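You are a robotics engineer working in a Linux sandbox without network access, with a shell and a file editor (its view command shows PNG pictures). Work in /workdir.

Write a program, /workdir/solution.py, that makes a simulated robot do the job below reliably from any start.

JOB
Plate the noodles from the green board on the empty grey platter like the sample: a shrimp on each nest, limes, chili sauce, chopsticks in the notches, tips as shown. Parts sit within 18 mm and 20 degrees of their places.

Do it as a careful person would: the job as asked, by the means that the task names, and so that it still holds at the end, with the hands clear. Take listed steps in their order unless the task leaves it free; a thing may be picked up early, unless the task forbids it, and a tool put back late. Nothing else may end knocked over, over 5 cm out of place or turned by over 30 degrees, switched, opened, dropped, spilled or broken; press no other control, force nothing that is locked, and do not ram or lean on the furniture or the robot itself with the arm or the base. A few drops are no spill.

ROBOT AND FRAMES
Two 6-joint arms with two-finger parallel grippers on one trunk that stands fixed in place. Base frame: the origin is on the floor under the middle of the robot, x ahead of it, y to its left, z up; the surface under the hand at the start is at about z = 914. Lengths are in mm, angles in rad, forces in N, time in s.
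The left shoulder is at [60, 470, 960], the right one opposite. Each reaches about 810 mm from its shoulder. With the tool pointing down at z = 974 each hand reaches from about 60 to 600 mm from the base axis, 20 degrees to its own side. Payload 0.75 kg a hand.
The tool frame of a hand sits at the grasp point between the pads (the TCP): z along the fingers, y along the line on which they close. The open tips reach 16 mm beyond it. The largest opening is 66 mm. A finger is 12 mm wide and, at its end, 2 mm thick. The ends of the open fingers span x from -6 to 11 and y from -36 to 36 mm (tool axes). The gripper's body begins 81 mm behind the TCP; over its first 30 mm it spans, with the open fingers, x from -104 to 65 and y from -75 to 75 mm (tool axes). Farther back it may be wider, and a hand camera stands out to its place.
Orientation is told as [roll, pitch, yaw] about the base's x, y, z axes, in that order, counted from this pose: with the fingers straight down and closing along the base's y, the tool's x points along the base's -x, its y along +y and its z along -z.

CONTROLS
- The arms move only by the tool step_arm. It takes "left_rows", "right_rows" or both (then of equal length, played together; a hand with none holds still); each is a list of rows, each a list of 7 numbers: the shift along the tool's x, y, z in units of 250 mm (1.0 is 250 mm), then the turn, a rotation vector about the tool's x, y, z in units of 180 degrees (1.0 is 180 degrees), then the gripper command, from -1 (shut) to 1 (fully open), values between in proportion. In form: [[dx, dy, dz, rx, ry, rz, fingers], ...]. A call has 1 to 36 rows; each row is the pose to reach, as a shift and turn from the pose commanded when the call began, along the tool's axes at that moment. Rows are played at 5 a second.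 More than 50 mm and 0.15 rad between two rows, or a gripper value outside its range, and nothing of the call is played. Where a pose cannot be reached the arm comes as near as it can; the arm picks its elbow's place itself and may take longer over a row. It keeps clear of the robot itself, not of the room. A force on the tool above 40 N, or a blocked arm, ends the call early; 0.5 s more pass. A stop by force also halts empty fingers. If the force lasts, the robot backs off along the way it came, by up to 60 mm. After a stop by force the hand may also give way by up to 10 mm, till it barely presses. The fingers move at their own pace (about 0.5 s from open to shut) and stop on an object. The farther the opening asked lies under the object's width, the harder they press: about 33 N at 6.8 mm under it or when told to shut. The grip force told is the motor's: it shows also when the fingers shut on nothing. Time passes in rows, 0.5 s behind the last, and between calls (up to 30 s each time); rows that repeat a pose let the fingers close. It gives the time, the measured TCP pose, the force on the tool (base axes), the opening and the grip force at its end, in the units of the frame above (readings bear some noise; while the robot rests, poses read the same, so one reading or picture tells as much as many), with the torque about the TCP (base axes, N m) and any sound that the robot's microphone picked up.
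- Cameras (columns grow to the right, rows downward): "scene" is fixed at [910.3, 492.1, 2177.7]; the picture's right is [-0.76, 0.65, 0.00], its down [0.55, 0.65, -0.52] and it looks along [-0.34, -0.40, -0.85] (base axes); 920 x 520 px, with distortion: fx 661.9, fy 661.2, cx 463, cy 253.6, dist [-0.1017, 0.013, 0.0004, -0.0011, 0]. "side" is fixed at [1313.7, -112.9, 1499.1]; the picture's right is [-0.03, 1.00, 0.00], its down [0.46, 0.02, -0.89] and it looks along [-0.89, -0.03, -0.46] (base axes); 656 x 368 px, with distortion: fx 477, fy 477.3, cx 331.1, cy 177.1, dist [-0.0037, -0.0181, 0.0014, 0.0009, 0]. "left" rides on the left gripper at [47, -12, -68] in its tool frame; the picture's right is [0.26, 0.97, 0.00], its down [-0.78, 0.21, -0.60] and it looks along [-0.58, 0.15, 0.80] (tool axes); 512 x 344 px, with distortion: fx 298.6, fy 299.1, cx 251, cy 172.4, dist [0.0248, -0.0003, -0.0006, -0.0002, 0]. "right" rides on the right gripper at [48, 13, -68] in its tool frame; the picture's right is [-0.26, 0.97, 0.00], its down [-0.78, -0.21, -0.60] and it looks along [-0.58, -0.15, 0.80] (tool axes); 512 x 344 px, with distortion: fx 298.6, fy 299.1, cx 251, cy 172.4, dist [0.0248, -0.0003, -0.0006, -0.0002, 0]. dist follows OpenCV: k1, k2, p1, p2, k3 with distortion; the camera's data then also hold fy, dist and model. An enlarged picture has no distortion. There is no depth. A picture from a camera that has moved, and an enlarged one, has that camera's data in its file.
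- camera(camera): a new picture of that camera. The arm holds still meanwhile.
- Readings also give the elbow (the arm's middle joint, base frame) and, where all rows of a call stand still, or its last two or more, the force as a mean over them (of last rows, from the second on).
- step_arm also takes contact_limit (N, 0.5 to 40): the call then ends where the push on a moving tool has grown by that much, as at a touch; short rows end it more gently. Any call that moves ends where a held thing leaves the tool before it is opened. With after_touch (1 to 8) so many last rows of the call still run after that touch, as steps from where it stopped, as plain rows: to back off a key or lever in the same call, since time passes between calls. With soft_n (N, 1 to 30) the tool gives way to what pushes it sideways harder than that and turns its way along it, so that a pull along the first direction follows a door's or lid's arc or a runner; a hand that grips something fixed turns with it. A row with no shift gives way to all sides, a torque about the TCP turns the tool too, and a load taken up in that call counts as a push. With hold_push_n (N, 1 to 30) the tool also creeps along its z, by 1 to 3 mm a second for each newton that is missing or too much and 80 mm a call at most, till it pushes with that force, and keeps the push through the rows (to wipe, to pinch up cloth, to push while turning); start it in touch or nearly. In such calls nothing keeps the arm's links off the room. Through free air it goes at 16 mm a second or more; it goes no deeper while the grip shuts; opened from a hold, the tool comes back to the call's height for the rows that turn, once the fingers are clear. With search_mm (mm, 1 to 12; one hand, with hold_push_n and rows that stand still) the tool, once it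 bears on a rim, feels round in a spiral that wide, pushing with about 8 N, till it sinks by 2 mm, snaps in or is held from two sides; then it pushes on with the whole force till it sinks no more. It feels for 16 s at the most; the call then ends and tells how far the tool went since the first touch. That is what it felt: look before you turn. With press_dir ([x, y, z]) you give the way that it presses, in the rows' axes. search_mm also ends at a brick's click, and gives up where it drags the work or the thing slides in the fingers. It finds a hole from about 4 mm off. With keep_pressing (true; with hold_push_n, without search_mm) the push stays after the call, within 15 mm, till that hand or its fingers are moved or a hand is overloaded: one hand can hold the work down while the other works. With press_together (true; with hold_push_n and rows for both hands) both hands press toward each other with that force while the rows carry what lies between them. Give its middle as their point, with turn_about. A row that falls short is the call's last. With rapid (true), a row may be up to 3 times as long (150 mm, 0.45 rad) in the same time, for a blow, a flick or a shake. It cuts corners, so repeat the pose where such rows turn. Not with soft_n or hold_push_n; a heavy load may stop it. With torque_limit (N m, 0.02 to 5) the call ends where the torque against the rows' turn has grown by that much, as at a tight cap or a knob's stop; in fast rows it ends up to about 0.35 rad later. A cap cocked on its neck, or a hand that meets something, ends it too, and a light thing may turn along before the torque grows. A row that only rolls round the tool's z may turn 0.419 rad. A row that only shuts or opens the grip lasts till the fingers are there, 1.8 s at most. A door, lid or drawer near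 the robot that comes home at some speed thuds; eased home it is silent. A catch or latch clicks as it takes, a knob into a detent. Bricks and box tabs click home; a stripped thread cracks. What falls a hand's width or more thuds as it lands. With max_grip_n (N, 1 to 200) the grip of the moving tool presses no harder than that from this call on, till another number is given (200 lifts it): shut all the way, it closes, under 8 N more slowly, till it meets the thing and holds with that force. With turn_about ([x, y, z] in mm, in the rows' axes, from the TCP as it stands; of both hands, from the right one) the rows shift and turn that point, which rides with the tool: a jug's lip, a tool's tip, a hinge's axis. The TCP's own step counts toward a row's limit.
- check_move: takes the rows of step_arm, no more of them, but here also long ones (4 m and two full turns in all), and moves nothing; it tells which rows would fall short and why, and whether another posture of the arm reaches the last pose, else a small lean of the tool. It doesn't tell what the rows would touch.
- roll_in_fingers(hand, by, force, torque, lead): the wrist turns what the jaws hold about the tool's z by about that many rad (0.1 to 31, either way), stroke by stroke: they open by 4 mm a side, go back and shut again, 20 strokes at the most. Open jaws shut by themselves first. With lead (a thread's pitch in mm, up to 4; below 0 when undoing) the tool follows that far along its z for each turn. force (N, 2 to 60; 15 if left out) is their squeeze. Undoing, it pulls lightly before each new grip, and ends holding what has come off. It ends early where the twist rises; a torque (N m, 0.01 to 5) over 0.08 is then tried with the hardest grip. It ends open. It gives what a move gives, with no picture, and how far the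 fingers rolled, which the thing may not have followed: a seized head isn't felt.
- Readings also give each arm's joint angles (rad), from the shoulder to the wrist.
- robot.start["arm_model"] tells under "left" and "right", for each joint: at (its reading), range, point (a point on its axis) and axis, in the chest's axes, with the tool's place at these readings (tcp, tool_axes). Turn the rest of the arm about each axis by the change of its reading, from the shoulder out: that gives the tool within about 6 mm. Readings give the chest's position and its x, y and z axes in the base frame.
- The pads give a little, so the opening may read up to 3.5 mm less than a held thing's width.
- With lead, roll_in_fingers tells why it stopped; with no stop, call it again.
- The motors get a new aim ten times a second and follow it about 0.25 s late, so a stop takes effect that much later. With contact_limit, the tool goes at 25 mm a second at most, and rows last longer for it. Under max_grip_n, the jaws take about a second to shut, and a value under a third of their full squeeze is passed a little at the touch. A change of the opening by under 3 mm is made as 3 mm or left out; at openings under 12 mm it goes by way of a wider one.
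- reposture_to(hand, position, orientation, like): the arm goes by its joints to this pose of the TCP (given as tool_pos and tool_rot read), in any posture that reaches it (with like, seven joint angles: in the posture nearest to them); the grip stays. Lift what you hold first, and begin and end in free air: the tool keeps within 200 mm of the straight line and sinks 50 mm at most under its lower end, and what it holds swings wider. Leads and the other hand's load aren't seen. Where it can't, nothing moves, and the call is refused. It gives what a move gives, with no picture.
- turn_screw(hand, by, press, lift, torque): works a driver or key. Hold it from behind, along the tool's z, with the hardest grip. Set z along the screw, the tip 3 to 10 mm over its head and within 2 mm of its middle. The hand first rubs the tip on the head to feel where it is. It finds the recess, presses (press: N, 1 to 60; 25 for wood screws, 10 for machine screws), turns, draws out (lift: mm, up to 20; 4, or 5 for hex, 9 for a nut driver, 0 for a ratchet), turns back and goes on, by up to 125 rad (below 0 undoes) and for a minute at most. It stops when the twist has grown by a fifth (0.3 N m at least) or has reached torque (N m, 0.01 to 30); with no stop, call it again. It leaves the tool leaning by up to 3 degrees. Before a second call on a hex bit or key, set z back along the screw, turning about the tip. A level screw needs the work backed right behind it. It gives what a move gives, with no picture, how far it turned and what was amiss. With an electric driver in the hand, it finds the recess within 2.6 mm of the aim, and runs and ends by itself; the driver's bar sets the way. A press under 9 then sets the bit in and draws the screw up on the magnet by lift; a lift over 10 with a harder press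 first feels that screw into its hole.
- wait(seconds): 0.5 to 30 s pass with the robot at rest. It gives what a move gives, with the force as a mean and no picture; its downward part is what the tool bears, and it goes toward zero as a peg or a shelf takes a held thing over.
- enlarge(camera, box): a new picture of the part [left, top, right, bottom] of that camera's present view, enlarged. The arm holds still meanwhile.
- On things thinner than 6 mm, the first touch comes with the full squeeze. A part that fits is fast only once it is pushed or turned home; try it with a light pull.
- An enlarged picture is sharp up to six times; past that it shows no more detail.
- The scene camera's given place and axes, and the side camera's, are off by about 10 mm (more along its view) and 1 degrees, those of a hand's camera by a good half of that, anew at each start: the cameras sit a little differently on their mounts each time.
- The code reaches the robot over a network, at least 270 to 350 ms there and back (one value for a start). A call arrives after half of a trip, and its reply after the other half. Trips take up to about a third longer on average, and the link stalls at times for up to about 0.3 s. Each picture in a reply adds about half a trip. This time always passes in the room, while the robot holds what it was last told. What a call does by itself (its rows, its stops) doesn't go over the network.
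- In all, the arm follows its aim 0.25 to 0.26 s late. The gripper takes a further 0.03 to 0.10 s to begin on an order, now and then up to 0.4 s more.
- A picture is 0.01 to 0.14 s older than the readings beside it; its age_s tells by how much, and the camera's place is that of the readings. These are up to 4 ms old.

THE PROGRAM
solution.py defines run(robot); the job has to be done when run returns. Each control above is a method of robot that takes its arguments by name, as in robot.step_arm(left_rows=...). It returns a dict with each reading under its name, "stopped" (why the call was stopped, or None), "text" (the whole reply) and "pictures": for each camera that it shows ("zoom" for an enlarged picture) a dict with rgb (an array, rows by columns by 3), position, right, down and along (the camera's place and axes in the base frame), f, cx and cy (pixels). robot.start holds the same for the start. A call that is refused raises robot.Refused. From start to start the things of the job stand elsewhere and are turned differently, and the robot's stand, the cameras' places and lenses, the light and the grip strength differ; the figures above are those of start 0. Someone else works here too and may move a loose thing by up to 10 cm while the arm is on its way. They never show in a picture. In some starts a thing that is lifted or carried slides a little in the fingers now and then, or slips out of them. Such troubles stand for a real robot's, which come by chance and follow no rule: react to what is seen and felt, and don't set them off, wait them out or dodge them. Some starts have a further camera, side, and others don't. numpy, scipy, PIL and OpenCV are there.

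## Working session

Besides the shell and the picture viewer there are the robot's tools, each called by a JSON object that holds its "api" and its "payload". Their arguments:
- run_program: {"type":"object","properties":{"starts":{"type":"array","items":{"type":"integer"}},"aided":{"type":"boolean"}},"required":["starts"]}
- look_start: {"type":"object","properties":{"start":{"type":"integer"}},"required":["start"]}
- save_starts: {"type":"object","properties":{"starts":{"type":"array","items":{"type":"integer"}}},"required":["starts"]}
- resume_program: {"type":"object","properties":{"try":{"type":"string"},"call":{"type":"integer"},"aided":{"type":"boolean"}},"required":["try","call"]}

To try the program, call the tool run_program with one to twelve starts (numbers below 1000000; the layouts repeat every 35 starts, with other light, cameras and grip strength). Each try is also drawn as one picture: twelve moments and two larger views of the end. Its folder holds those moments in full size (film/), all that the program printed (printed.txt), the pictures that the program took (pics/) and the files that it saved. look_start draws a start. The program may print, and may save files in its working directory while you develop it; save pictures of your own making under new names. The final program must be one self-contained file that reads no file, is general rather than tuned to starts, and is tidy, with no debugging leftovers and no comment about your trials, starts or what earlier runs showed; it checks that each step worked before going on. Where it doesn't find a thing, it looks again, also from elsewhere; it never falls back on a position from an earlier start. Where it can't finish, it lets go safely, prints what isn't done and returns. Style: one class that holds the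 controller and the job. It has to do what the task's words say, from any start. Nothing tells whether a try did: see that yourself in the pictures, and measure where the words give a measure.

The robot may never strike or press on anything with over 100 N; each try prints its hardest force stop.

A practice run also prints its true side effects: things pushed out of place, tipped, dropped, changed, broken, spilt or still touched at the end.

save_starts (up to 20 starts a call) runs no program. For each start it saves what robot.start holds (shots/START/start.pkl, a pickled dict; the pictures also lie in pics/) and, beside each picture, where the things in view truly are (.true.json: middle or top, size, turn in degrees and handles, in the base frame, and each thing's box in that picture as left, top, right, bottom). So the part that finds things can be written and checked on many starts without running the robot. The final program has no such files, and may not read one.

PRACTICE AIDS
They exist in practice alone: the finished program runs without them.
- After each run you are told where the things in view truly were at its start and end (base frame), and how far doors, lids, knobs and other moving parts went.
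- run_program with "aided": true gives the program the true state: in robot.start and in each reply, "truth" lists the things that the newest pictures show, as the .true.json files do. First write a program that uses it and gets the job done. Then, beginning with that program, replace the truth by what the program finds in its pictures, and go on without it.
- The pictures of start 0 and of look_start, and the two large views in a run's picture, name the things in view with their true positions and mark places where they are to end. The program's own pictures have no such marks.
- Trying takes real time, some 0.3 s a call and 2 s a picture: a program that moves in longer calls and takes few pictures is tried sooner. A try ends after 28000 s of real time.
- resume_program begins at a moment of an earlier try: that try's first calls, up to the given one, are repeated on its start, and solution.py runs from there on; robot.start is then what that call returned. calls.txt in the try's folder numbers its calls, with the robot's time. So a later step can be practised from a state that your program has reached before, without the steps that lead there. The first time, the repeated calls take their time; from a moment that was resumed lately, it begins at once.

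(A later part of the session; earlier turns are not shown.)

```bash
cd /workdir; cat src/a_grip.py src/c_plan.py
```

```text
# ------------------------------------------------------------------------------------------ grips and places

OPEN, TIP = 66.0, np.array([2.85, 0.0, 16.0])
FLOOR_GAP = 1.2  # the fingers as modelled touch a surface from this far


def finger_points():
    """Points on the finger on the +y side, with y counted from the face of its tip."""
    sections = []
    for back in (0, 3, 6, 10, 14, 19, 25, 32, 40, 50, 64, 78):
        low, high, inner, outer = (np.interp(back, (0, 64), ends) for ends in ((-2.1, -25), (7.8, 25), (0, 6.3), (1.8, 30)))
        sections.append(grid(np.linspace(low, high, 3), (inner, outer), (16 - back,)))
    return np.vstack(sections)


FINGER_POINTS = finger_points()
BODY_POINTS = np.vstack([grid((-25, 0, 25), np.linspace(-75, 75, 9), (-76, -100)), grid((45, 65), (-27, -9, 9, 27), (-76, -105)),
                         grid(np.linspace(-120, -40, 5), (-22, 0, 22), (-97, -140))])


def fingers_at(tools, openings, points=FINGER_POINTS):
    """The points of both fingers for stacks of tool poses and openings."""
    aside = tools[..., None, :3, 1] * np.asarray(openings)[..., None, None] / 2
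    return np.concatenate([transform(tools, points * (1, side, 1)) + side * aside for side in (1, -1)], -2)


def grip_table(kind, *groups, spares=(12,)):
    """The ways to hold a part, as tool poses in its frame, from groups of sites, tilts and variants.

    A site is the point between the pads, the bearing of the closing line from y, the width there and a cost. The
    tool tilts about the closing line. A variant is how far the tips reach past the site, how high they stay over
    the part's underside at least, how far the closing line sways from level, and a cost. Angles are in degrees.
    The variants of one grip make a family. A spare is how much wider than the part the fingers open.
    """
    families = [(*site, flip, tilt, variants) for sites, tilts, variants in groups
                for site, flip, tilt in product(sites, (0, 180), tilts)]
    rows = np.array([(*family[:-1], *variant, spare, k) for k, family in enumerate(families)
                     for variant, spare in product(family[-1], spares)])
    bearing, width, site_cost, flip, tilt, depth, least, sway, variant_cost, spare, family = rows[:, 3:].T
    axes = about(Z, np.radians(bearing)) @ about(X, np.radians(sway)) @ about(Y, np.radians(tilt))
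    tools = pose(axes @ DOWN @ about(Z, np.radians(flip)), rows[:, :3]) @ pose(position=np.outer(depth, Z) - TIP)
    shape, openings = KINDS[kind].shape, np.minimum(width + spare, OPEN)
    height = fingers_at(tools, openings)[..., 2].min(1) - shape.skin[:, 2].min()
    tools = shifted(tools, np.outer(np.maximum(least - height, 0), Z))
    points = fingers_at(tools, openings, FINGER_POINTS[:42])
    gaps = np.min([(points @ planes[:, :3].T + planes[:, 3]).max(-1) for planes in shape.planes], (0, 2))
    table = dict(tools=tools, widths=width, openings=openings, families=family, heights=np.maximum(height, least),
                 costs=site_cost + variant_cost + (max(spares) - spare) / 2)
    return Record(**{name: column[gaps > 1.5] for name, column in table.items()})


def either_way_up(grips):
    """A shrimp's grips, and their mirror images for one that lies upside down."""
    mirrored = dict(vars(grips), families=-1 - grips.families,
                    tools=pose(np.diag([1, 1, -1]), 2 * Z) @ grips.tools @ np.diag([1, -1, 1, 1]))
    return Record(**{name: np.concatenate([column, mirrored[name]]) for name, column in vars(grips).items()})


def leeway(kind, yaws=(0,), rolls=(0,), drops=(0,), axis=Y):
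    """How far from its resting pose a part may be let go: turned about the vertical, rolled, and raised.

    A rolled shrimp slides back as it falls level and, if it lands on its head, swings round. That is allowed for.
    """
    yaw, roll, drop = grid(yaws, rolls, drops).T
    slide, swing = (kind == 'shrimp') * axis[1] * np.array([roll / 10, np.maximum(roll, 0) / 4.5])
    turns = pose(about(Z, np.radians(yaw - swing)) @ about(-X if kind == 'lime' else axis, np.radians(roll)), np.outer(slide, X))
    skin = KINDS[kind].shape.skin
    rise = skin[:, 2].min() - transform(turns, skin)[..., 2].min(-1)
    costs = (0 if KINDS[kind].round else yaw / 7) ** 2 + (roll / (25 if kind == 'stick' else 12)) ** 2 + drop / 5
    return Record(poses=shifted(turns, np.outer(rise + drop, Z)), costs=costs)


TILTS = np.arange(-48, 49, 8)
GRIPS = {
    'nest': grip_table('nest', ([(0, 0, -2, 0, 57, 0)], TILTS, [(7, 3, 0, 0), (3, 3, 0, 0.6)])),
    'dish': grip_table('dish', ([(0, 0, 1, 0, 51.5, 0)], TILTS, [(7, 3, 0, 0), (3, 3, 0, 0.6)])),
    # A slippery wedge holds only at its very bottom. On level ground the tips have to touch the ground: across
    # it, with the finger at its skin a little lower, or from end to end. Where it overhangs they go under it.
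    # One that has rolled onto its skin is taken by the ends of its edge.
    'lime': grip_table(
        'lime',
        *(([(np.interp(tilt, (-10, 0, 8, 16, 24), (8.5, 8, 4, 1, -0.5)), 1, -15, 0, 21.5, max(tilt - 16, 0) / 14)], [tilt],
           [(0, 1.3, -8, 0)]) for tilt in TILTS),
        ([(0, -1, -15, 90, 52, 0.2)], TILTS[TILTS <= 0], [(0, 1.3, 0, 0)]),
        ([(0, -1.5, -15, 90, 52, 1)], [8], [(0, 1.3, 0, 0)]),
        ([(0, -9, -15, 90, 52, 1)], TILTS[TILTS >= 32], [(0, 1.3, 0, 0)]),
        ([(x, 0, -20, 0, 23, 0.2 + abs(x) / 30) for x in (-11, -6, 0, 6, 11)] + [(0, -3, -20, 90, 52, 0.4)], TILTS,
         [(0, -4, 0, 0), (0, -2.5, 0, 0.6)]),
        ([(0, -11, -9.6, 90, 52, 1)], range(-104, -63, 8), [(7, -9, 0, 0)])),
    'shrimp': either_way_up(grip_table(
        'shrimp',
        ([(1, 2.8, 1, 88, 44, 0), (1, -0.6, 1, 101, 44, 0.1), (3.5, 6, 1, 73, 41, 0.5), (-1.7, 3.2, 1, 117, 43, 0.3),
          (-1.6, 2, 1, 126, 43.5, 0.7)], TILTS, [(7, 2, 0, 0), (7, 3.5, 0, 1), (7, 1.3, -4, 1.5), (7, 1.3, 4, 1.5)]),
        ([(1, 2.8, 1, 88, 44, 2), (1, -0.6, 1, 101, 44, 2)], (-55, 55), [(7, 2, 0, 0), (7, 3.5, 0, 1)]))),
    'stick': grip_table('stick', ([(0, y, 0, 90, 7.4, cost) for y, cost in zip((-80, -55, -35, -10, 15, 45), (4, 1.5, 0.5, 0, 0.5, 3))],
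                                  TILTS, [(5, -9, 0, 0), (2, -9, 0, 0.2), (2, 1.3, 0, 0.5)]), spares=(12, 7.5)),
}
GRIP_FORCE = {'nest': 4.6, 'shrimp': 5, 'lime': 12, 'dish': 12, 'stick': 25}
AS_IT_LIES = {name: leeway(name, range(-180, 180, 12) if kind.round else (0,)) for name, kind in KINDS.items()}
FOR_A_WHILE = {**AS_IT_LIES, 'lime': leeway('lime', rolls=(0, 25, 40), drops=(0, 5.5))}
LEEWAY = {**AS_IT_LIES, 'shrimp': leeway('shrimp', np.linspace(-10, 10, 7), range(-33, 34, 11)),
          'lime': leeway('lime', (-7, 0, 7), (0, 25, 40), (0, 5.5)), 'stick': leeway('stick', rolls=range(-30, 31, 10))}
# A lime on its wrong face is rolled over its edge and let go with its skin raised. That takes a grip from the skin's side.
# A shrimp that lies upside down is stood on its rim, a little past upright, so that it falls the right way up.
TURN_OVER = {'lime': leeway('lime', rolls=(-20, -30, -40), drops=(2, 4)),
             'shrimp': leeway('shrimp', rolls=(-78, -70, 70, 78), drops=(2,), axis=X)}
TURN_OVER['lime'].poses = TURN_OVER['lime'].poses @ LIME_FLIP
TURN_OVER['shrimp'].costs /= 6
TURNING_COSTS = np.where(lean(TURN_OVER['lime'].poses[2] @ GRIPS['lime'].tools) > np.pi - 0.9, 18, np.inf)

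# The sample, in the platter's frame (x toward the notches), in the order of the task: kind, x, y and turn in degrees.
SAMPLE = (*(('nest', x, 35.5, 0) for x in (31, -42.5, -116)), *(('shrimp', x, 36.5, 20) for x in (31, -42.5, -116)),
          ('lime', -40.5, -42, 0), ('lime', -112.5, -42, 0), ('dish', 40, -41, 0), *(('stick', x, -3.5, 0) for x in NOTCHES))

    # -------------------------------------------------------------------------------------- planning

    def obstacles(self, things):
        """Height maps of the trays and these things: with a tight margin, with an easy one, and for travel."""
        return Record(**{name: with_things(self.wider_ground[margin], things, margin) + np.float32(FLOOR_GAP)
                         for name, margin in (('tight', 2), ('easy', 6), ('far', 14))})

    def strain(self, hand, tools, openings, widths, obstacles):
        """The cost of tool poses: infinite out of reach or in collision, else low where upright and roomy."""
        joints = self.joints_for(hand, tools)
        possible = ((joints > JOINT_RANGE[0]) & (joints < JOINT_RANGE[1])).all(-1) & (lean(tools) > np.pi - 1)
        costs, tools, joints = np.full(possible.shape, np.inf), tools[possible], joints[possible]
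        if len(tools):
            openings, widths = (np.broadcast_to(values, possible.shape)[possible] for values in (openings, widths))
            fingers = np.concatenate([fingers_at(tools, openings), fingers_at(tools, widths, FINGER_POINTS[:6])], 1)
            tight, easy, body, far = ((points[..., 2] - height_at(heights, points)).min(-1) for points, heights in (
                (fingers, obstacles.tight), (fingers, obstacles.easy),
                (transform(tools, BODY_POINTS), obstacles.easy), (transform(tools, BODY_POINTS), obstacles.far)))
            cost = ((np.pi - lean(tools)) / 0.6) ** 2 + 4 * np.maximum(0.8 - joints[:, 2], 0) + (joints[:, 5] / 5) ** 2
            costs[possible] = np.where((tight > 0) & (body > 5), cost + (easy < 0) + (far < 15), np.inf)
        return costs

    def holds(self, hand, kind, placed, turns, obstacles, which=slice(None)):
        """For a part at these poses, each grip's cost and tool pose, with the best of the turns."""
        grips = GRIPS[kind]
        tools = (placed[..., None, :, :] @ turns.poses)[..., None, :, :] @ grips.tools[which]
        costs = self.strain(hand, tools, grips.openings[which], grips.widths[which], obstacles) + turns.costs[:, None]
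        return costs.min(-2), np.take_along_axis(tools, costs.argmin(-2)[..., None, :, None, None], -4)[..., 0, :, :, :]

    def pick_costs(self, hand, thing):
        grips = GRIPS[thing.kind]
        costs, tools = self.holds(hand, thing.kind, thing.pose, AS_IT_LIES[thing.kind], self.obstacles(self.others(thing)))
        for failed in self.failed_grips:
            costs = costs + np.exp(-((difference(failed, tools) / np.repeat((25, 0.25), 3)) ** 2).sum(-1))
        if thing.kind == 'lime':  # tips that are meant to slide on the ground must neither miss it nor meet a step
            wide, narrow = (fingers_at(tools, gap, FINGER_POINTS[:6]) for gap in (grips.openings, grips.widths - 4))
            wide = wide[..., 2] - height_at(-grown(-self.ground, 2), wide)
            narrow = narrow[..., 2] - height_at(self.ground, narrow)
            uneven = (lean(thing.pose) > 0.1) | (wide.min(-1) > 3) | ((wide > 7) & (narrow < 2.5)).any(-1)
            costs = costs + 2 * SHOVE_COST * (uneven & (grips.heights > 0))
        return costs + self.grip_costs[thing.kind], tools

    def put_costs(self, hand, kind, goal, turns, things):
        return self.holds(hand, kind, goal, turns, self.obstacles(things))[0]

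    def free_spots(self, kind, others):
        """Poses between the arms at which a part can be set down for a while, and their costs."""
        shape, spots = KINDS[kind].shape, grid(np.arange(300, 561, 15), np.arange(-210, 211, 15), (0,))
        distance = np.max([np.linalg.norm((spots - shoulder(hand))[:, :2], axis=1) for hand in SIDE], 0)
        angles = np.radians([0] if KINDS[kind].round else range(0, 360, 20))
        poses, base = pose(about(Z, angles), spots[:, None]), shape.points[shape.normals[:, 2] < -0.5]
        feet = transform(poses, base[::len(base) // 30])
        level = height_at(self.wider_ground[6], feet).max(-1)
        margin, least = (14, 0.99) if kind == 'lime' else (6, 0.75)
        borne = (height_at(-grown(-self.ground, margin), feet) == level[..., None]).mean(-1)
        free = height_at(with_things(np.zeros_like(self.ground), others, 20), feet).max(-1) == 0
        poses[..., 2, 3] = level - shape.skin[:, 2].min()
        room = height_at(self.room, feet).min(-1)
        costs = 4 * (1 - borne) + 0.6 * (level == COUNTER) + np.maximum(60 - room, 0) / 20
        costs = np.where(free & (borne > least) & (room > (15 if kind == 'stick' else 35)), costs, np.inf)
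        order, chosen = np.argsort(costs.min(1) + distance / 30), []
        for k in order[np.isfinite(costs.min(1)[order])]:
            if len(chosen) < 16 and all(np.linalg.norm(spots[k] - spots[other]) > 25 for other in chosen):
                chosen.append(k)
        usable = np.isfinite(costs[chosen])
        return poses[chosen][usable], costs[chosen][usable]

    def by_spots(self, hand, kind, costs, spots, turns, obstacles):
        """For each spot, the least cost of a move between it and the pose that these grip costs are for."""
        costs = np.where((GRIPS[kind].heights > FLOOR_GAP) | (kind == 'lime'), costs, np.inf)
        order = np.argsort(costs)
        firsts = np.sort(np.unique(GRIPS[kind].families[order], return_index=True)[1])
        which = order[firsts][np.isfinite(costs[order[firsts]])][:30]
        if not len(which) or not len(spots):
            return np.full(len(spots), np.inf)
        return (self.holds(hand, kind, spots, turns, obstacles, which)[0] + costs[which]).min(-1)

    def spot_moves(self, thing, picks, puts, turn_over=False):
        """Each hand's best move of a thing to a free spot, from which it goes on with the grips that puts rates."""
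        kind, others = thing.kind, self.others(thing)
        (spots, costs), obstacles = self.free_spots(kind, others), self.obstacles(others)
        onward = np.min([self.by_spots(hand, kind, puts[hand] + self.grip_costs[kind], spots, FOR_A_WHILE[kind], obstacles)
                         for hand in SIDE], 0)
        costs = costs + (np.minimum(onward, 3 * RELAY_COST) if turn_over else onward)
        planned, allowed = (TURN_OVER[kind], TURN_OVER[kind]) if turn_over else (FOR_A_WHILE[kind], LEEWAY[kind])
        totals = {hand: costs + self.by_spots(hand, kind, picks[hand], spots, planned, obstacles) for hand in SIDE}
        return [Record(cost=total.min() + RELAY_COST * (1 + self.relays), hand=hand, goal=spots[total.argmin()], turns=allowed)
                for hand, total in totals.items() if len(spots)]

    def route(self, thing, goal):
        """The best next move toward a goal: straight there, or to a free spot from which another grip gets there.

        With no goal, the thing is just set aside. So is, first of all, a shrimp on a nest that has to move.
        """
        kind, others, aside = thing.kind, self.others(thing), goal is None
        for other in others:
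            if (kind, other.kind) == ('nest', 'shrimp') and np.linalg.norm((other.pose - thing.pose)[:2, 3]) < 28:
                move = self.route(other, None)
                if np.isfinite(move.cost):
                    return move
        picks = {hand: self.pick_costs(hand, thing)[0] for hand in SIDE}
        puts = {hand: GRIPS[kind].costs if aside else self.put_costs(hand, kind, goal, LEEWAY[kind], others) for hand in SIDE}
        moves = [Record(cost=np.inf if aside or thing.overturned else (picks[hand] + puts[hand]).min(), hand=hand, goal=goal,
                        turns=LEEWAY[kind]) for hand in SIDE]
        if kind in TURN_OVER and wrong_way_up(thing):
            moves += self.spot_moves(thing, picks, puts, turn_over=True)
            if kind == 'lime':
                moves += self.spot_moves(thing, picks, dict.fromkeys(SIDE, TURNING_COSTS))
        elif min(move.cost for move in moves) > RELAY_COST * (1 + self.relays):
            moves += self.spot_moves(thing, picks, puts)
        move = min(moves, key=lambda move: move.cost)
        move.thing, move.final, move.path = thing, move.goal is goal, None
        best_pick, best_put = (min(costs.min() for costs in table.values()) for table in (picks, puts))
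        if kind in ('lime', 'shrimp') and np.isfinite(best_put) and (np.isinf(move.cost) or best_pick > SHOVE_COST):
            shove = self.plan_shove(thing)
            if shove and (np.isinf(move.cost) or shove.cost < best_pick):
                return shove
        return move

    def plan_shove(self, thing):
        """A push with the inside of a finger that takes a thing onto level, open ground, and never up a step. Or None."""
        middle, others = thing.pose[:3, 3], self.others(thing)
        skin, obstacles = KINDS[thing.kind].shape.skin @ thing.pose[:3, :3].T, self.obstacles(others)
        crowd, level, moves = with_things(self.ground, others, 5), height_at(self.ground, middle + skin).max(), []
        tilts, flips = np.radians(grid(TILTS[::2], (0, 180))).T
        for angle, length in product(np.radians(range(0, 360, 15)), (15, 25, 35, 45, 60)):
            way = about(Z, angle) @ Y
            end, swept = middle + length * way, middle + skin + np.linspace(8, length, 8)[:, None, None] * way
            uneven = [np.ptp(height_at(crowd, end + scale * skin)) > 1 for scale in (1.15, 1.5, 1.9)]
            room = height_at(self.room, end[None])[0]
            if uneven[0] or room < 30 or height_at(crowd, swept).max() > level:
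                continue
            back, front = (skin @ way).min(), (skin @ way).max()
            opening = min(front - back + 14, OPEN)
            steps = np.linspace((front + back) / 2, back + length + opening / 2, 10)
            axes = about(Z, angle) @ about(Y, tilts) @ DOWN @ about(Z, flips)
            tools = pose(axes[:, None], middle + np.outer(steps, way)) @ pose(position=-TIP)
            fingers = fingers_at(tools, opening)
            tools = shifted(tools, ((height_at(self.wider_ground[6], fingers) - fingers[..., 2]).max(-1) + 2.5)[..., None] * Z)
            height = height_at(self.ground, end[None])[0] + KINDS[thing.kind].half
            too_high = ((tools @ pose(position=TIP))[..., 2, 3] > np.linspace(middle[2], height, 10) + 3.5).any(-1)
            jams = height > middle[2] and lean(thing.pose) > 0.44
            tumbles = height < middle[2] - 8.5
            remote = np.linalg.norm(homeward(end))
            cost = SHOVE_COST + abs(length - 25) / 40 + 0.6 * sum(uneven) + max(remote - 560, 0) / 25 + max(60 - room, 0) / 15
            for hand in SIDE:
                costs = self.strain(hand, tools, opening, opening, obstacles).max(-1) + 6 * (jams or tumbles) + 8 * too_high
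                moves.append(Record(cost=cost + costs.min(), hand=hand, thing=thing, path=tools[costs.argmin()], opening=opening))
        return min((move for move in moves if np.isfinite(move.cost)), key=lambda move: move.cost, default=None)

    def choose_grip(self, move, near=None):
        """The best grip for a move, if possible close to a tool pose that was chosen before. None if it is a bad one."""
        thing = move.thing
        costs, tools = self.pick_costs(move.hand, thing)
        costs = costs + self.put_costs(move.hand, thing.kind, move.goal, move.turns, self.others(thing))
        if near is not None:
            costs = costs + np.minimum(2 * np.linalg.norm(difference(near, tools)[:, 3:], axis=1), 1)
        k, grips = costs.argmin(), GRIPS[thing.kind]
        return Record(tool=tools[k], width=grips.widths[k], opening=grips.openings[k]) if costs[k] < move.cost + 5 else None

    def places(self):
        """The sample's places on the empty platter (the farthest a little nearer), each with the thing that fills it."""
        places = []
        for kind, x, y, degrees in SAMPLE:
            ideal = self.tray('platter') @ pose(about(Z, np.radians(degrees)), (x, y, 0))
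            inward = homeward(ideal[:3, 3])
            nearer = 0 if kind == 'stick' else np.clip((np.linalg.norm(inward) - 630) / 6, 0, 9)
            place = Record(kind=kind, ideal=ideal, pose=shifted(ideal, nearer * unit(inward)), ready=True)
            if kind == 'shrimp':
                nest = next(other.thing for other in places if np.linalg.norm((other.pose - place.pose)[:2, 3]) < 5)
                place.ready = nest is not None
                if nest:
                    place.pose[:2, 3] = np.clip(place.pose[:2, 3], nest.pose[:2, 3] - 2.5, nest.pose[:2, 3] + 2.5)
            place.pose = lowered(KINDS[kind].shape, place.pose, self.support(kind) if place.ready else self.ground + 30)
            place.thing = next((thing for thing in self.things if self.fills(thing, place)), None)
            places.append(place)
        return places

    @staticmethod
    def fills(thing, place):
        if thing.kind != place.kind or thing.overturned or not place.ready:
            return False
        offset = inverse(place.pose) @ thing.pose
        if thing.kind == 'stick':
            ends = transform(offset, np.outer((-1, 1), 82 * Y))
            return np.abs(ends[:, 0]).max() < 4 and offset[1, 1] > 0 and abs(offset[1, 3]) < 11
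        turned = 0 if KINDS[thing.kind].round else abs(heading(offset))
        return (np.linalg.norm(offset[:3, 3]) < 11 and np.linalg.norm((thing.pose - place.ideal)[:2, 3]) < 15
                and turned < np.radians(15) and lean(offset) < 0.3)

    def loose(self, places):
        return [thing for thing in self.things if not any(thing is place.thing for place in places)]

    def ease(self, place, things):
        costs = [self.put_costs(hand, place.kind, place.pose, LEEWAY[place.kind], things) for hand in SIDE]
        return np.min(costs + GRIPS[place.kind].costs)

    def next_move(self, places):
        """Follow the task's order, but put off a part that keeps failing or would be badly in the way of a later one."""
        done = [place.thing for place in places if place.thing]
        empty = [place for place in places if not place.thing]
        costs = [self.ease(place, done) for place in empty]
        kinds = sorted(KINDS, key=lambda name: self.tries[name] // (7 * KINDS[name].count))
        queue = [place for _, place in sorted(zip(costs, empty), key=lambda pair: (kinds.index(pair[1].kind), -pair[0]))]
        for strict in (True, False):
            for place in queue:
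                added = [place] + [other for other in empty if not other.ready and
                                   np.linalg.norm((other.pose - place.pose)[:2, 3]) < 5]
                if not place.ready or strict and any(
                        self.ease(other, done + added) > cost + 2.5 for other, cost in zip(empty, costs)
                        if 5 < np.linalg.norm((other.pose - place.pose)[:2, 3]) < 170):
                    continue
                moves = [self.route(thing, place.pose) for thing in self.loose(places)
                         if thing.kind == place.kind and self.is_free(place, thing)]
                move = min(moves, key=lambda move: move.cost, default=None)
                if move and np.isfinite(move.cost):
                    return move
        return None

    def rescue(self, spot):
        """A move that sets the thing at this spot aside or, if it is hemmed in, a neighbour. Or None."""
        near = [thing for thing in self.things if np.linalg.norm(thing.pose[:2, 3] - spot[:2]) < 75]
        if not any(np.linalg.norm(thing.pose[:3, 3] - spot) < 15 for thing in near):
            return None
        near.sort(key=lambda thing: np.linalg.norm(thing.pose[:2, 3] - spot[:2]))
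        return next((move for move in (self.route(thing, None) for thing in near) if np.isfinite(move.cost)), None)

    def is_free(self, place, thing):
        """Whether nothing but this thing lies on a place."""
        points = transform(place.pose, KINDS[place.kind].shape.skin)
        heights = with_things(np.zeros_like(self.ground), self.others(thing))
        return (height_at(heights, points) < points[:, 2] + 4).all()
```

```bash
cd /workdir; sed -n 236,300p src/a_base.py; cat src/d_move.py
```

```text
# Each kind of part: its number, its shape about its middle, half its height, whether it is round, and for
# each part of its surface how well each colour speaks for it.
KINDS = {
    'nest': Record(count=3, half=15, round=True, looks=[{'nest': 1, 'shrimp': 0.35, 'flesh': 0.3}],
                   shape=solid([lathe((24.3, 27.9, 28.7, 28.3, 26, 23.9), (-15, -11, -4, 4, 11, 15))], 5)),
    'shrimp': Record(count=3, half=7, round=False, shape=shrimp_shape(),
                     looks=[{'shrimp': 1, 'red': 0.5, 'nest': 0.15}, {'red': 2, 'shrimp': 0.2}]),
    'lime': Record(count=2, half=10.4, round=False, shape=lime_shape(),
                   looks=[{'flesh': 1, 'skin': 0.5}, {'skin': 1, 'flesh': 0.55}]),
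    'dish': Record(count=1, half=11, round=True, looks=[{'blue': 1, 'red': 0.3}, {'red': 1, 'blue': 0.8}],
                   shape=solid([lathe((20.6, 24.8, 25.6, 26.5), (-11, -8, -1, 11))], 5,
                               lambda points, normals: (normals[:, 2] > 0.9).astype(int))),
    'stick': Record(count=2, half=4, round=False, shape=stick_shape(),
                    looks=[{'red': 1, 'shrimp': 0.2}, {'shrimp': 0.9, 'nest': 0.7, 'counter': 0.4}]),
}
LIME_EDGE = pose(position=np.array([0, -12.3, -10.4]))
LIME_FLIP = LIME_EDGE @ pose(about(about(X, np.pi / 6) @ Y, np.pi)) @ inverse(LIME_EDGE)  # onto its other cut face
LIME_FACE = LIME_EDGE @ pose(about(X, np.pi / 3))  # the upper cut face, with points on and beside its white lines
LIME_LINES = transform(pose(about(Z, np.radians([22, 53, 90, 127, 158]))), grid(range(6, 18), (-1.3, 0, 1.3), (0,)))
POSTURES = {name: about(Z, np.arange(8) * np.pi / 4)[:, None] @ about(X, np.array([0, roll]))  # upright or rolled over
            for name, roll in (('lime', -2.0), ('shrimp', np.pi))}
for _name, _kind in KINDS.items():
    _spin = 0.001 if _kind.round else 1
    _kind.play = np.array([5, 5, 0, 0.05, 0, 0.04] if _name == 'stick' else [5, 5, 0, 0.25, 0.25, 0.3 * _spin])
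    _kind.doubt = np.array([2, 3, 2, 0.025, 0.005, 0.025] if _name == 'stick' else [2, 2, 2, 0.09, 0.09, 0.09 * _spin])

# ------------------------------------------------------------------------------------------ pictures

# A pixel's features are log(R/G), log(G/B) and log(G), all relative to the counter's, and the log of its
# texture. Each colour is a sum of Gaussians: weight, means, deviations, correlation of the first two.
COLOURS = (
    ('counter', 2.28, (0.00, 0.00, 0.00, -4.46), (0.013, 0.026, 0.10, 0.32), 0.56),
    ('counter', 0.69, (-0.01, -0.05, -0.01, -3.91), (0.035, 0.076, 0.21, 0.72), 0.91),
    ('counter', 0.80, (0.07, 0.05, -0.35, -4.10), (0.060, 0.080, 0.35, 0.50), 0.60),
    ('board', 1.97, (-0.40, -0.16, -0.54, -3.86), (0.031, 0.031, 0.16, 0.47), 0.00),
    ('board', 0.30, (-0.38, -0.14, -0.90, -3.50), (0.070, 0.060, 0.30, 0.70), 0.00),
    ('platter', 1.43, (-0.19, -0.38, -0.20, -4.31), (0.011, 0.021, 0.14, 0.35), 0.31),
    ('platter', 0.57, (-0.18, -0.36, -0.49, -3.33), (0.020, 0.044, 0.27, 0.70), 0.71),
    ('robot', 0.99, (-0.08, -0.21, -1.52, -3.36), (0.047, 0.082, 0.27, 0.62), 0.75),
    ('nest', 0.72, (0.02, 0.31, -0.07, -2.59), (0.038, 0.136, 0.19, 0.52), 0.70),
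    ('nest', 0.27, (0.00, 0.33, -0.35, -1.75), (0.100, 0.200, 0.31, 0.47), 0.50),
    ('shrimp', 0.53, (0.07, 0.12, 0.05, -2.14), (0.053, 0.073, 0.17, 0.52), 0.70),
    ('shrimp', 0.46, (0.18, 0.20, -0.46, -1.45), (0.120, 0.137, 0.32, 0.42), 0.71),
    ('skin', 0.50, (-0.57, 0.72, -0.36, -2.38), (0.071, 0.190, 0.23, 0.66), -0.37),
    ('flesh', 0.50, (-0.27, 0.29, -0.03, -2.69), (0.064, 0.179, 0.22, 0.94), -0.07),
    ('blue', 0.22, (-0.31, -0.48, -0.50, -1.17), (0.096, 0.090, 0.27, 0.47), 0.39),
    ('blue', 0.28, (-0.57, -0.48, -0.73, -2.49), (0.156, 0.062, 0.21, 0.80), 0.49),
    ('red', 0.71, (0.50, -0.11, -0.68, -1.46), (0.185, 0.166, 0.29, 0.76), 0.41),
    ('red', 0.29, (0.81, -0.15, -1.41, -0.88), (0.163, 0.089, 0.36, 0.59), 0.34),
    ('red', 0.12, (0.18, -0.32, -0.15, -3.20), (0.130, 0.045, 0.35, 1.00), 0.40),
)
SURFACES = {'counter': (0, 0, 0), 'board': (-0.40, -0.16, -0.52), 'platter': (-0.19, -0.38, -0.22)}
NEUTRAL = 0.4  # evidence that speaks neither for a part nor against it


def rays_of(view, pixels):
    return np.concatenate([(pixels - view.centre) / view.f, np.ones_like(pixels[..., :1])], -1)


def project(view, points):
    """Pixels of points that are given in the camera's frame."""
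    return points[..., :2] / np.maximum(points[..., 2:], 1e-3) * view.f + view.centre



    # -------------------------------------------------------------------------------------- moving

    def within_reach(self, hand, tools):
        """The poses, drawn toward the shoulder as far as the arm's length and the wrist's bend ask."""
        for _ in range(15):
            wrist = wrist_of(hand, tools) - self.state[SLOT[hand, 'base']]
            too_far = np.linalg.norm(wrist[..., :2], axis=-1) - np.sqrt(STRETCH ** 2 - wrist[..., 2] ** 2)
            too_bent = self.joints_for(hand, tools)[..., 4] - (JOINT_STOPS[1, 4] - 0.04)
            pull = np.where(too_far > 0.1, too_far, np.maximum(110 * too_bent, 0))
            if pull.max() < 0.1:
                break
            tools = shifted(tools, -pull[..., None] * unit(wrist * (1, 1, 0)))
        return tools

    def play(self, hand, aims, **limits):
        """Command these joint angles, one in each row. Gives whether all were played."""
        for first in range(0, len(aims), 36):
            steps = difference(tool_of(hand, self.aim[hand]), tool_of(hand, np.array(aims[first:first + 36])))
            rows = np.c_[steps / np.repeat((250, np.pi), 3), np.full(len(steps), self.grip[hand])]
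            try:
                self.readings = self.robot.step_arm(**{hand + '_rows': rows.tolist()}, **limits)
            except self.robot.Refused:
                return False
            self.aim[hand] = aims[first + len(steps) - 1]
            if self.readings['stopped'] or 'out of reach' in self.readings['text']:
                self.aim[hand], self.aim_spread[hand] = joints_of(hand, self.read_tool(hand)), AIM_SPREAD
                return False
        return True

    def move(self, hand, waypoints, pace, touching=False):
        """Lead the tool on straight lines through true poses, at a pace in mm a row. Gives whether it was not stopped.

        Each joint's aim is set ahead by its sag and its friction. What is left of an error corrects the next
        aims, unless the move is meant to end in a touch.
        """
        path, aims = [], [self.aim[hand]]
        for start, end in zip([self.tool(hand), *waypoints], waypoints):
            step = difference(start, end)
            count = int(max(np.linalg.norm(step[:3]) / pace, np.linalg.norm(step[3:]) / min(pace / 200, 0.13))) + 1
            path.extend(start @ twist(np.outer(np.arange(1, count + 1) / count, step)))
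        joints = before = joints_of(hand, self.read_tool(hand))
        lead = self.aim[hand] + slack(hand, joints)[0] - joints
        way = np.unwrap([joints, *self.joints_for(hand, self.within_reach(hand, np.array(path)))], axis=0)
        if np.abs(way - way.clip(*JOINT_STOPS)).max() > 0.6:  # the wrist would wind up
            return False
        for wanted in way[1:].clip(*JOINT_STOPS):
            sag, band = slack(hand, wanted)
            moving = np.abs(wanted - joints) > 4e-4
            lead = np.where(moving, np.sign(wanted - joints) * band, np.clip(lead, -band, band))
            joints = np.where(moving, wanted, joints)
            aims.extend(in_rows(hand, aims[-1], joints - sag + lead))
        if not self.play(hand, aims[1:]):
            return False
        if not touching:
            self.learn_aim(hand, joints_of(hand, self.read_tool(hand)) - joints, joints != before)
        return True

    def learn_aim(self, hand, error, driven):
        """Rows count from a commanded pose that is not told. Estimate it from the joints' errors (a Kalman step)."""
        def corrected(step):
            return joints_of(hand, MIDDLE @ twist(step) @ inverse(MIDDLE) @ tool_of(hand, self.aim[hand]))
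        slopes = (corrected(1e-5 * np.eye(6)) - corrected(np.zeros(6))).T / 1e-5
        spread, noise = self.aim_spread[hand] + AIM_DRIFT, np.diag(np.where(driven, 1, 25) * JOINT_SCATTER ** 2)
        total = slopes @ spread @ slopes.T + noise
        total += noise * max(error @ np.linalg.solve(total, error) / 12 - 1, 0)
        gain = spread @ slopes.T @ np.linalg.inv(total)
        self.aim[hand], self.aim_spread[hand] = corrected(gain @ error), spread - gain @ slopes @ spread

    def miss(self, hand, target):
        """How far the tool is from a target."""
        return np.linalg.norm(self.tool(hand)[:3, 3] - self.within_reach(hand, target)[:3, 3])

    def settle(self, hand, target, pace):
        """Go to the target and correct what is left of an error. Gives whether the tool got there."""
        for tolerance in (1.5, 1.5, 2.5, 3.5, 3.5):
            if not self.move(hand, [target], pace) or self.miss(hand, target) > 8:
                break
            if self.miss(hand, target) < tolerance:
                return True
        return False

    def upward_push(self, hand):
        """The push from below on the tool as the shoulder feels it: of all joints, it shows the least friction."""
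        arm = (self.tool(hand)[:3, 3] - shoulder(hand)) / 1000
        moment = np.cross(arm, self.readings[hand + '_contact_force']) + self.readings[hand + '_ft_torque']
        return np.cross(Z, moment) @ arm / (arm[:2] @ arm[:2])

    def touch_down(self, hand, target):
        """Go on a little past the target, until the floor is felt. Gives whether the tool was not stopped."""
        for depth in range(1, 8):
            if not self.move(hand, [shifted(target, -depth * Z)], 3, touching=True):
                return False
            if self.upward_push(hand) > 3.5:
                break
        return True

    def set_fingers(self, hand, opening, **limits):
        self.grip[hand] = 2 * opening / OPEN - 1
        self.play(hand, [self.aim[hand]] * 2, **limits)
        return self.readings[hand + '_gripper_width']

    def headroom(self, hand, tools, heights):
        """How far the hand and its load are above the height map at these poses."""
        opening = max(self.readings[hand + '_gripper_width'], (self.grip[hand] + 1) * OPEN / 2)
        points = [fingers_at(tools, opening), transform(tools, BODY_POINTS)]
        if self.held:
            points.append(transform(tools @ self.held.in_hand, KINDS[self.held.kind].shape.skin))
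        points = np.concatenate(points, -2)
        return (points[..., 2] - height_at(heights, points)).min(-1)

    def travel(self, hand, target, pace=36):
        """Rise as far as things on the way ask, swing over by the joints with the load level, and come down.

        Gives whether the tool got there.
        """
        heights = self.obstacles(self.things).far
        for attempt in range(3):
            start = self.tool(hand)
            ends = joints_of(hand, np.array([start, self.within_reach(hand, target)]))
            swing = np.linalg.norm(target[:3, 3] - start[:3, 3]) / pace + np.abs(ends[1] - ends[0]).max() / 0.2
            arc = tool_of(hand, np.linspace(*ends, int(swing) + 2))
            for _ in range(3 if self.held and attempt == 0 else 0):
                ups = (arc @ self.held.in_hand)[:, :3, 2]
                arc[:, :3, :3] = turn(np.cross(ups, unit(np.linspace(ups[0], ups[-1], len(arc))))) @ arc[:, :3, :3]
            for _ in range(2):
                arc = self.within_reach(hand, arc)
                needed = arc[:, 2, 3] + np.maximum(12 - self.headroom(hand, arc, heights), 0)
                arc[:, 2, 3] = (needed - 0.4 * np.linalg.norm(arc[:, None, :2, 3] - arc[:, :2, 3], axis=-1)).max(1)
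            easy_start = shifted(start, min(8, arc[0, 2, 3] - start[2, 3]) * Z)
            easy_end = shifted(target, min(10, arc[-1, 2, 3] - target[2, 3]) * Z)
            if self.move(hand, [easy_start, *arc, easy_end, target], pace) and self.miss(hand, target) < 7:
                return True
            if self.held and not self.still_holds(hand):
                break
        return False

    def pinches(self, hand, thing):
        """Whether the fingers are still as far apart as the thing keeps them."""
        return self.readings[hand + '_gripper_width'] > max(0.6 * thing.width, thing.shut + 2)

    def still_holds(self, hand):
        self.set_fingers(hand, self.held.shut)
        return self.pinches(hand, self.held)

    def park(self, hand):
        """Take an empty hand out of the scene camera's view and out of the other arm's way."""
        target = pose(about(Z, -0.9 * SIDE[hand]) @ DOWN, (250, -700 * SIDE[hand], 1140))
        if self.miss(hand, target) > 40:
            self.travel(hand, target, 42)
```

```bash
cd /workdir; cat src/e_job.py
```

```text
    # -------------------------------------------------------------------------------------- looking

    def zoom_on(self, name, margin):
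        """An enlarged view of a tray, the things nearest to it and a margin."""
        points = np.vstack([transform(self.tray(name), grid(*np.outer(TRAY_SIZE[name], (-0.5, 0.5)), (20,))),
                            *(transform(thing.pose, 0.7 * KINDS[thing.kind].shape.skin)
                              for thing in self.things if self.nearest_tray(thing) == name)])
        return self.picture('scene', (points[:, None] + margin * np.array([X, -X, Y, -Y])).reshape(-1, 3))

    def view_pose(self, hand, spot, roll, tilt):
        """A pose from which the hand's camera sees a spot on the counter."""
        axes = pointing(hand, spot, roll, tilt)
        sight = axes @ unit(np.array([-0.4, 0, 1]))
        return self.within_reach(hand, pose(axes, np.append(spot[:2], COUNTER) + 150 * sight / sight[2]))

    def calibrate(self):
        """Find the trays, and fit the cameras and the arms to their outlines in views from all sides."""
        self.grip = dict.fromkeys(SIDE, 1.0)
        for hand in SIDE:
            self.park(hand)
        whole = self.picture('scene')
        if not all(self.find_tray(whole, name) for name in TRAYS):
            return False
        views = [self.zoom_on(name, 70) for name in TRAYS]
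        for hand, name in (('left', 'board'), ('right', 'platter')):
            for roll, tilt, along in ((-2.3, 0.5, 90), (-1.4, 0, -90), (-0.5, 0.3, 60), (0.4, 0, -60), (1.3, 0.5, 90),
                                      (2.2, 0.1, -90), (0.8, 0.6, None)):
                spot = (transform(self.tray(name), along * X[None])[0] if along else
                        (self.tray('board')[:3, 3] + self.tray('platter')[:3, 3]) / 2)
                self.travel(hand, self.view_pose(hand, spot, roll * SIDE[hand], tilt), 42)
                views.append(self.picture(hand))
            self.park(hand)
            if not self.fit_fingers(hand, views[-7:]):
                return False
        wrong = self.fit_trays(views, (35, 30, 25, 25, 20, 15, 12, 10, 8, 6, 5, 4, 3, 3, 2, 2, 1.5))
        self.spread *= 6
        whole.pose = self.camera(whole, self.state)
        self.find_front_edge(whole)
        self.orient_board(views[1])
        self.weigh_notches(views[0])
        return len(wrong) < 6 and not any(sight.view.name == 'scene' for sight in wrong)

    def survey(self):
        """Bring all knowledge up to date from the scene camera, with both arms out of its way."""
        for hand in SIDE:
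            self.park(hand)
        for margin, least in ((50, 1.4), (60, 1.05), (140, 1.05)):
            for name in TRAYS:
                view = self.zoom_on(name, margin)
                if name in self.misplaced_trays(view) and self.find_tray(self.picture('scene'), name):
                    view = self.zoom_on(name, margin + 20)
                    self.fit_trays([view], (15, 12, 10, 8, 6, 5, 4, 3, 2, 1.5))
                for thing in self.things:
                    self.track(view, thing, focus=False)
                self.detect(view, least)
            if not self.missing():
                return

    def search(self):
        """Look round the trays from close by, until all parts are known."""
        for hand, name in (('left', 'board'), ('right', 'platter')):
            for x, y in ((-1, -1), (0, -1), (1, -1), (1, 1), (0, 1), (-1, 1)):
                if self.missing():
                    spot = transform(self.tray(name), np.array([[150 * x, 0.4 * TRAY_SIZE[name][1] * y, 0]]))[0]
                    self.travel(hand, self.view_pose(hand, spot, self.rng.uniform(-1, 1), 0.3))
                    view = self.picture(hand)
                    self.misplaced_trays(view)
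                    self.detect(view, 1.05)
            self.park(hand)

    def look_at(self, hand, thing):
        """Measure a thing with the hand's camera. Gives whether it is still there, and the same way up as thought."""
        view, way_up = self.picture(hand), wrong_way_up(thing)
        self.misplaced_trays(view)
        self.track(view, thing, focus=True)
        return self.knows(thing) and wrong_way_up(thing) == way_up

    def inspect(self, thing):
        """Take a close look at a thing, if a hand gets there; at a lime from the side of its upper face."""
        middle, obstacles, looks = thing.pose[:3, 3], self.obstacles(self.things), []
        normal = (thing.pose @ LIME_FACE)[:3, 2] if thing.kind == 'lime' else Z
        for hand in SIDE:
            axes = pointing(hand, middle, *grid(np.linspace(-2.8, 2.8, 15), (0, 0.3, 0.6, 0.85)).T)
            tools = pose(axes, middle - axes @ (-5, 0, 62))
            facing = unit((tools @ self.mount[hand])[:, :3, 3] - middle) @ normal
            costs = self.strain(hand, tools, OPEN, OPEN, obstacles) - 10 * np.minimum(facing, 0.8) + self.rng.random(len(tools))
            looks.append((costs.min(), hand, tools[costs.argmin()]))
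        cost, hand, tool = min(looks, key=lambda look: look[0])
        if np.isfinite(cost):
            self.grip[hand] = 1.0
            if self.travel(hand, tool):
                self.look_at(hand, thing)
            self.park(hand)

    def check_held(self, view):
        """Measure how the part sits between the fingers. (A chopstick is squared up by them.)"""
        thing, tool = self.held, view.pose @ inverse(self.eye(view.name, self.state))
        thing.pose, back = tool @ thing.in_hand, inverse(view.pose)
        if thing.kind == 'stick':
            return
        evidence = evidence_for(view, thing.kind, view.hidden)
        area = agreement(view, thing.kind, evidence, back @ thing.pose)[1] * (1 - NEUTRAL)

        def judge(poses):
            change = difference(thing.in_hand, inverse(tool) @ poses)
            doubt = 0.006 * np.linalg.norm(change * (1, 1, 4, 30, 30, 20), axis=-1)
            return poses, agreement(view, thing.kind, evidence, back @ poses)[0] / area - doubt
        play = KINDS[thing.kind].play + (0, 0, 3, 0, 0, 0)
        thing.pose = climb(judge, thing.pose[None], 0.6 * play, 10, self.rng)[0]
        seen = inverse(tool) @ self.polish(view, thing, view.hidden).pose
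        change = np.append((seen - thing.in_hand)[:3, 3], difference(inverse(seen), inverse(thing.in_hand))[3:])
        change *= change ** 2 / (change ** 2 + np.square(IN_HAND_NOISE))
        thing.in_hand = pose(turn(change[3:]) @ thing.in_hand[:3, :3], thing.in_hand[:3, 3] + change[:3])
        thing.pose = tool @ thing.in_hand

    # -------------------------------------------------------------------------------------- the job

    def approach(self, move):
        """Bring the hand over a thing and look at it from there, until the grip is settled. Gives that grip, or None."""
        hand, thing, grip = move.hand, move.thing, self.choose_grip(move)
        for attempt in range(4):
            before, self.grip[hand] = grip, 2 * grip.opening / OPEN - 1
            if not self.travel(hand, grip.tool @ pose(position=-48 * Z)):
                self.failed_grips.append(grip.tool)
                return None
            grip = self.choose_grip(move, before.tool) if self.look_at(hand, thing) else None
            if grip is None:
                break
            change = difference(before.tool, grip.tool)
            if np.linalg.norm(change[:3]) < 8 and np.linalg.norm(change[3:]) < 0.25:
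                return grip
        self.failed_grips.append(before.tool)
        return None

    def pick(self, move):
        """Take a thing and try the grip with a short lift. Gives whether it is in the hand."""
        hand, thing, grip = move.hand, move.thing, self.approach(move)
        if grip is None:
            return False
        self.grip[hand] = 2 * grip.opening / OPEN - 1
        tips = fingers_at(grip.tool, grip.opening)
        touch = thing.kind == 'lime' and (tips[:, 2] - height_at(self.ground, tips)).min() < FLOOR_GAP + 1
        if (self.move(hand, [grip.tool @ pose(position=-36 * Z)], 8) and self.settle(hand, shifted(grip.tool, 2 * touch * Z), 6)
                and (not touch or self.touch_down(hand, grip.tool))):
            thing.shut = 0.68 * grip.width * (thing.kind == 'lime')  # if it slips, the tips are not to sweep the ground
            thing.width, start = self.set_fingers(hand, thing.shut, max_grip_n=GRIP_FORCE[thing.kind]), self.tool(hand)
            if abs(thing.width + 1 - grip.width) < 0.1 * grip.width + 3 and self.pinches(hand, thing):
                self.move(hand, [shifted(start, 9 * Z)], 3)
                if self.set_fingers(hand, thing.shut) > thing.width - 1.5:
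                    self.things, self.held = self.others(thing), thing
                    thing.origin, thing.grip, thing.in_hand = start, grip, inverse(grip.tool) @ thing.pose
                    thing.in_hand[[0, 2], 3] = (inverse(start) @ thing.pose)[[0, 2], 3]
                    return True
                if self.pinches(hand, thing):
                    self.move(hand, [shifted(start, 2 * Z)], 3, touching=True)
            self.distrust(thing.kind, grip)
        self.failed_grips.append(grip.tool)
        self.let_go(hand, grip.opening)
        return False

    def distrust(self, kind, grip):
        """Prefer other ways to hold this kind of part after a grip has slipped."""
        extra = 0.7 * (self.grip_costs[kind] - GRIPS[kind].costs) + 1.5 * (GRIPS[kind].widths == grip.width)
        self.grip_costs[kind] = GRIPS[kind].costs + extra - extra.min()

    def shove(self, move):
        """Push a thing along a planned path, if a close look finds it where it was taken to be."""
        hand, thing, before = move.hand, move.thing, move.thing.pose
        self.grip[hand] = 2 * move.opening / OPEN - 1
        if (self.travel(hand, move.path[0] @ pose(position=-48 * Z)) and self.look_at(hand, thing)
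                and np.linalg.norm(difference(before, thing.pose) * (1, 1, 1, 12, 12, 12)) < 6):
            if self.move(hand, [move.path[0] @ pose(position=-36 * Z)], 8) and self.settle(hand, move.path[0], 6):
                self.move(hand, move.path[1:], 5, touching=True)
                self.move(hand, [move.path[-2]], 5, touching=True)
            self.things = self.others(thing)
            self.let_go(hand, move.opening)

    def let_go(self, hand, opening):
        """Open the fingers and draw them back along their length."""
        self.held = None
        self.set_fingers(hand, opening)
        self.move(hand, [self.tool(hand) @ pose(position=-back * Z) for back in (12, 50)], 10)

    def put_pose(self, hand, goal, turns):
        """The best tool pose that sets the held part down on a goal, or None."""
        thing, width = self.held, self.readings[hand + '_gripper_width']
        kind, drops = KINDS[thing.kind], np.array([0, 1, 2, 3.5, 5])
        errors = np.vstack([np.zeros(6), self.rng.uniform(-1, 1, (30, 6))])
        exact = (goal @ turns.poses)[:, None]
        rough = exact @ twist(errors * kind.doubt)
        exact_low, rough_low = (transform(poses, kind.shape.skin)[..., 2].min(-1, keepdims=True) for poses in (exact, rough))
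        tools = shifted((rough @ inverse(thing.in_hand))[:, :, None], (exact_low - rough_low + drops)[..., None] * Z)
        costs = self.strain(hand, tools, min(width + 11, OPEN), width, self.obstacles(self.things))
        costs = costs + turns.costs[:, None, None] + 3 * np.linalg.norm(errors, axis=1, keepdims=True) + 0.7 * drops
        return tools.reshape(-1, 4, 4)[costs.argmin()] if np.isfinite(costs).any() else None

    def carry(self, hand, goal, turns):
        """Bring the held part over a goal and check there how it sits in the fingers. Gives the tool's last pose, or None."""
        tool = self.put_pose(hand, goal, turns)
        for attempt in range(4):
            if tool is None or not self.travel(hand, shifted(tool, 14 * Z), 24):
                break
            name, view = self.nearest_tray(Record(pose=goal)), self.picture(hand)
            on_tray = inverse(self.tray(name)) @ goal
            self.check_held(view)
            if name in self.misplaced_trays(view) and name in self.misplaced_trays(self.zoom_on(name, 50)):
                break
            goal = self.tray(name) @ on_tray
            before, tool = tool, self.put_pose(hand, goal, turns)
            if tool is not None and np.linalg.norm(difference(before, tool) * (1, 1, 1, 40, 40, 40)) < 14:
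                return tool
        return None

    def put(self, move):
        """Set the held part down on its goal or, where that fails, back where it was."""
        hand, thing = move.hand, self.held
        tool = self.carry(hand, move.goal, move.turns)
        if tool is None and self.still_holds(hand):
            self.failed_grips.append(thing.origin)
            tool = shifted(thing.origin, Z)
            self.travel(hand, shifted(tool, 14 * Z), 24)
        if tool is not None and self.settle(hand, shifted(tool, 6 * Z), 6):
            self.move(hand, [shifted(tool, -Z)], 3, touching=True)
        if self.pinches(hand, thing):
            landing = self.tool(hand) @ thing.in_hand
            if thing.overturned and lean(landing @ LIME_FLIP) < lean(landing):
                landing, thing.overturned, self.turnovers = landing @ LIME_FLIP, None, self.turnovers + 1
            thing.pose = levelled(KINDS[thing.kind].shape, landing, self.support(thing.kind))
            self.things.append(thing)
        else:
            self.distrust(thing.kind, thing.grip)
        self.let_go(hand, min(thing.width + 11, OPEN))
        if self.knows(thing):
            self.look_at(hand, thing)

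    def work(self):
        """Gives the places that are still empty at the end."""
        if not any(self.calibrate() for attempt in range(2)):
            return self.places()
        if self.notch_vote < 0:
            self.state[SLOT['platter']][2] += np.pi
            self.map_ground()
        stalls, unfound, stuck = 0, [], None
        for attempt in range(90):
            self.survey()
            if set(self.missing()) - set(unfound):
                self.search()
            for thing in self.things:
                if thing.kind == 'lime' and thing.overturned is None and lean(thing.pose) < 0.7:
                    self.inspect(thing)
            places, unfound = self.places(), self.missing()
            move = None if stuck is None or self.relays > 7 else self.rescue(stuck)
            if move is None:
                move, stuck = self.next_move(places), None
            if move is None:
                if all(place.thing for place in places) or stalls == 3:
                    break
                stalls, unfound = stalls + 1, []
                for thing in self.loose(places)[:1]:
                    self.inspect(thing)
                    stuck = thing.pose[:3, 3]
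                continue
            self.tries[move.thing.kind] += 1
            if move.path is not None:
                self.shove(move)
            elif self.pick(move):
                self.put(move)
                self.relays = 0 if move.final else self.relays + 1
        return [place for place in places if not place.thing]


def run(robot):
    empty = Plater(robot).work()
    print('Not done: ' + ', '.join(place.kind for place in empty) if empty else 'All parts are plated.')
```

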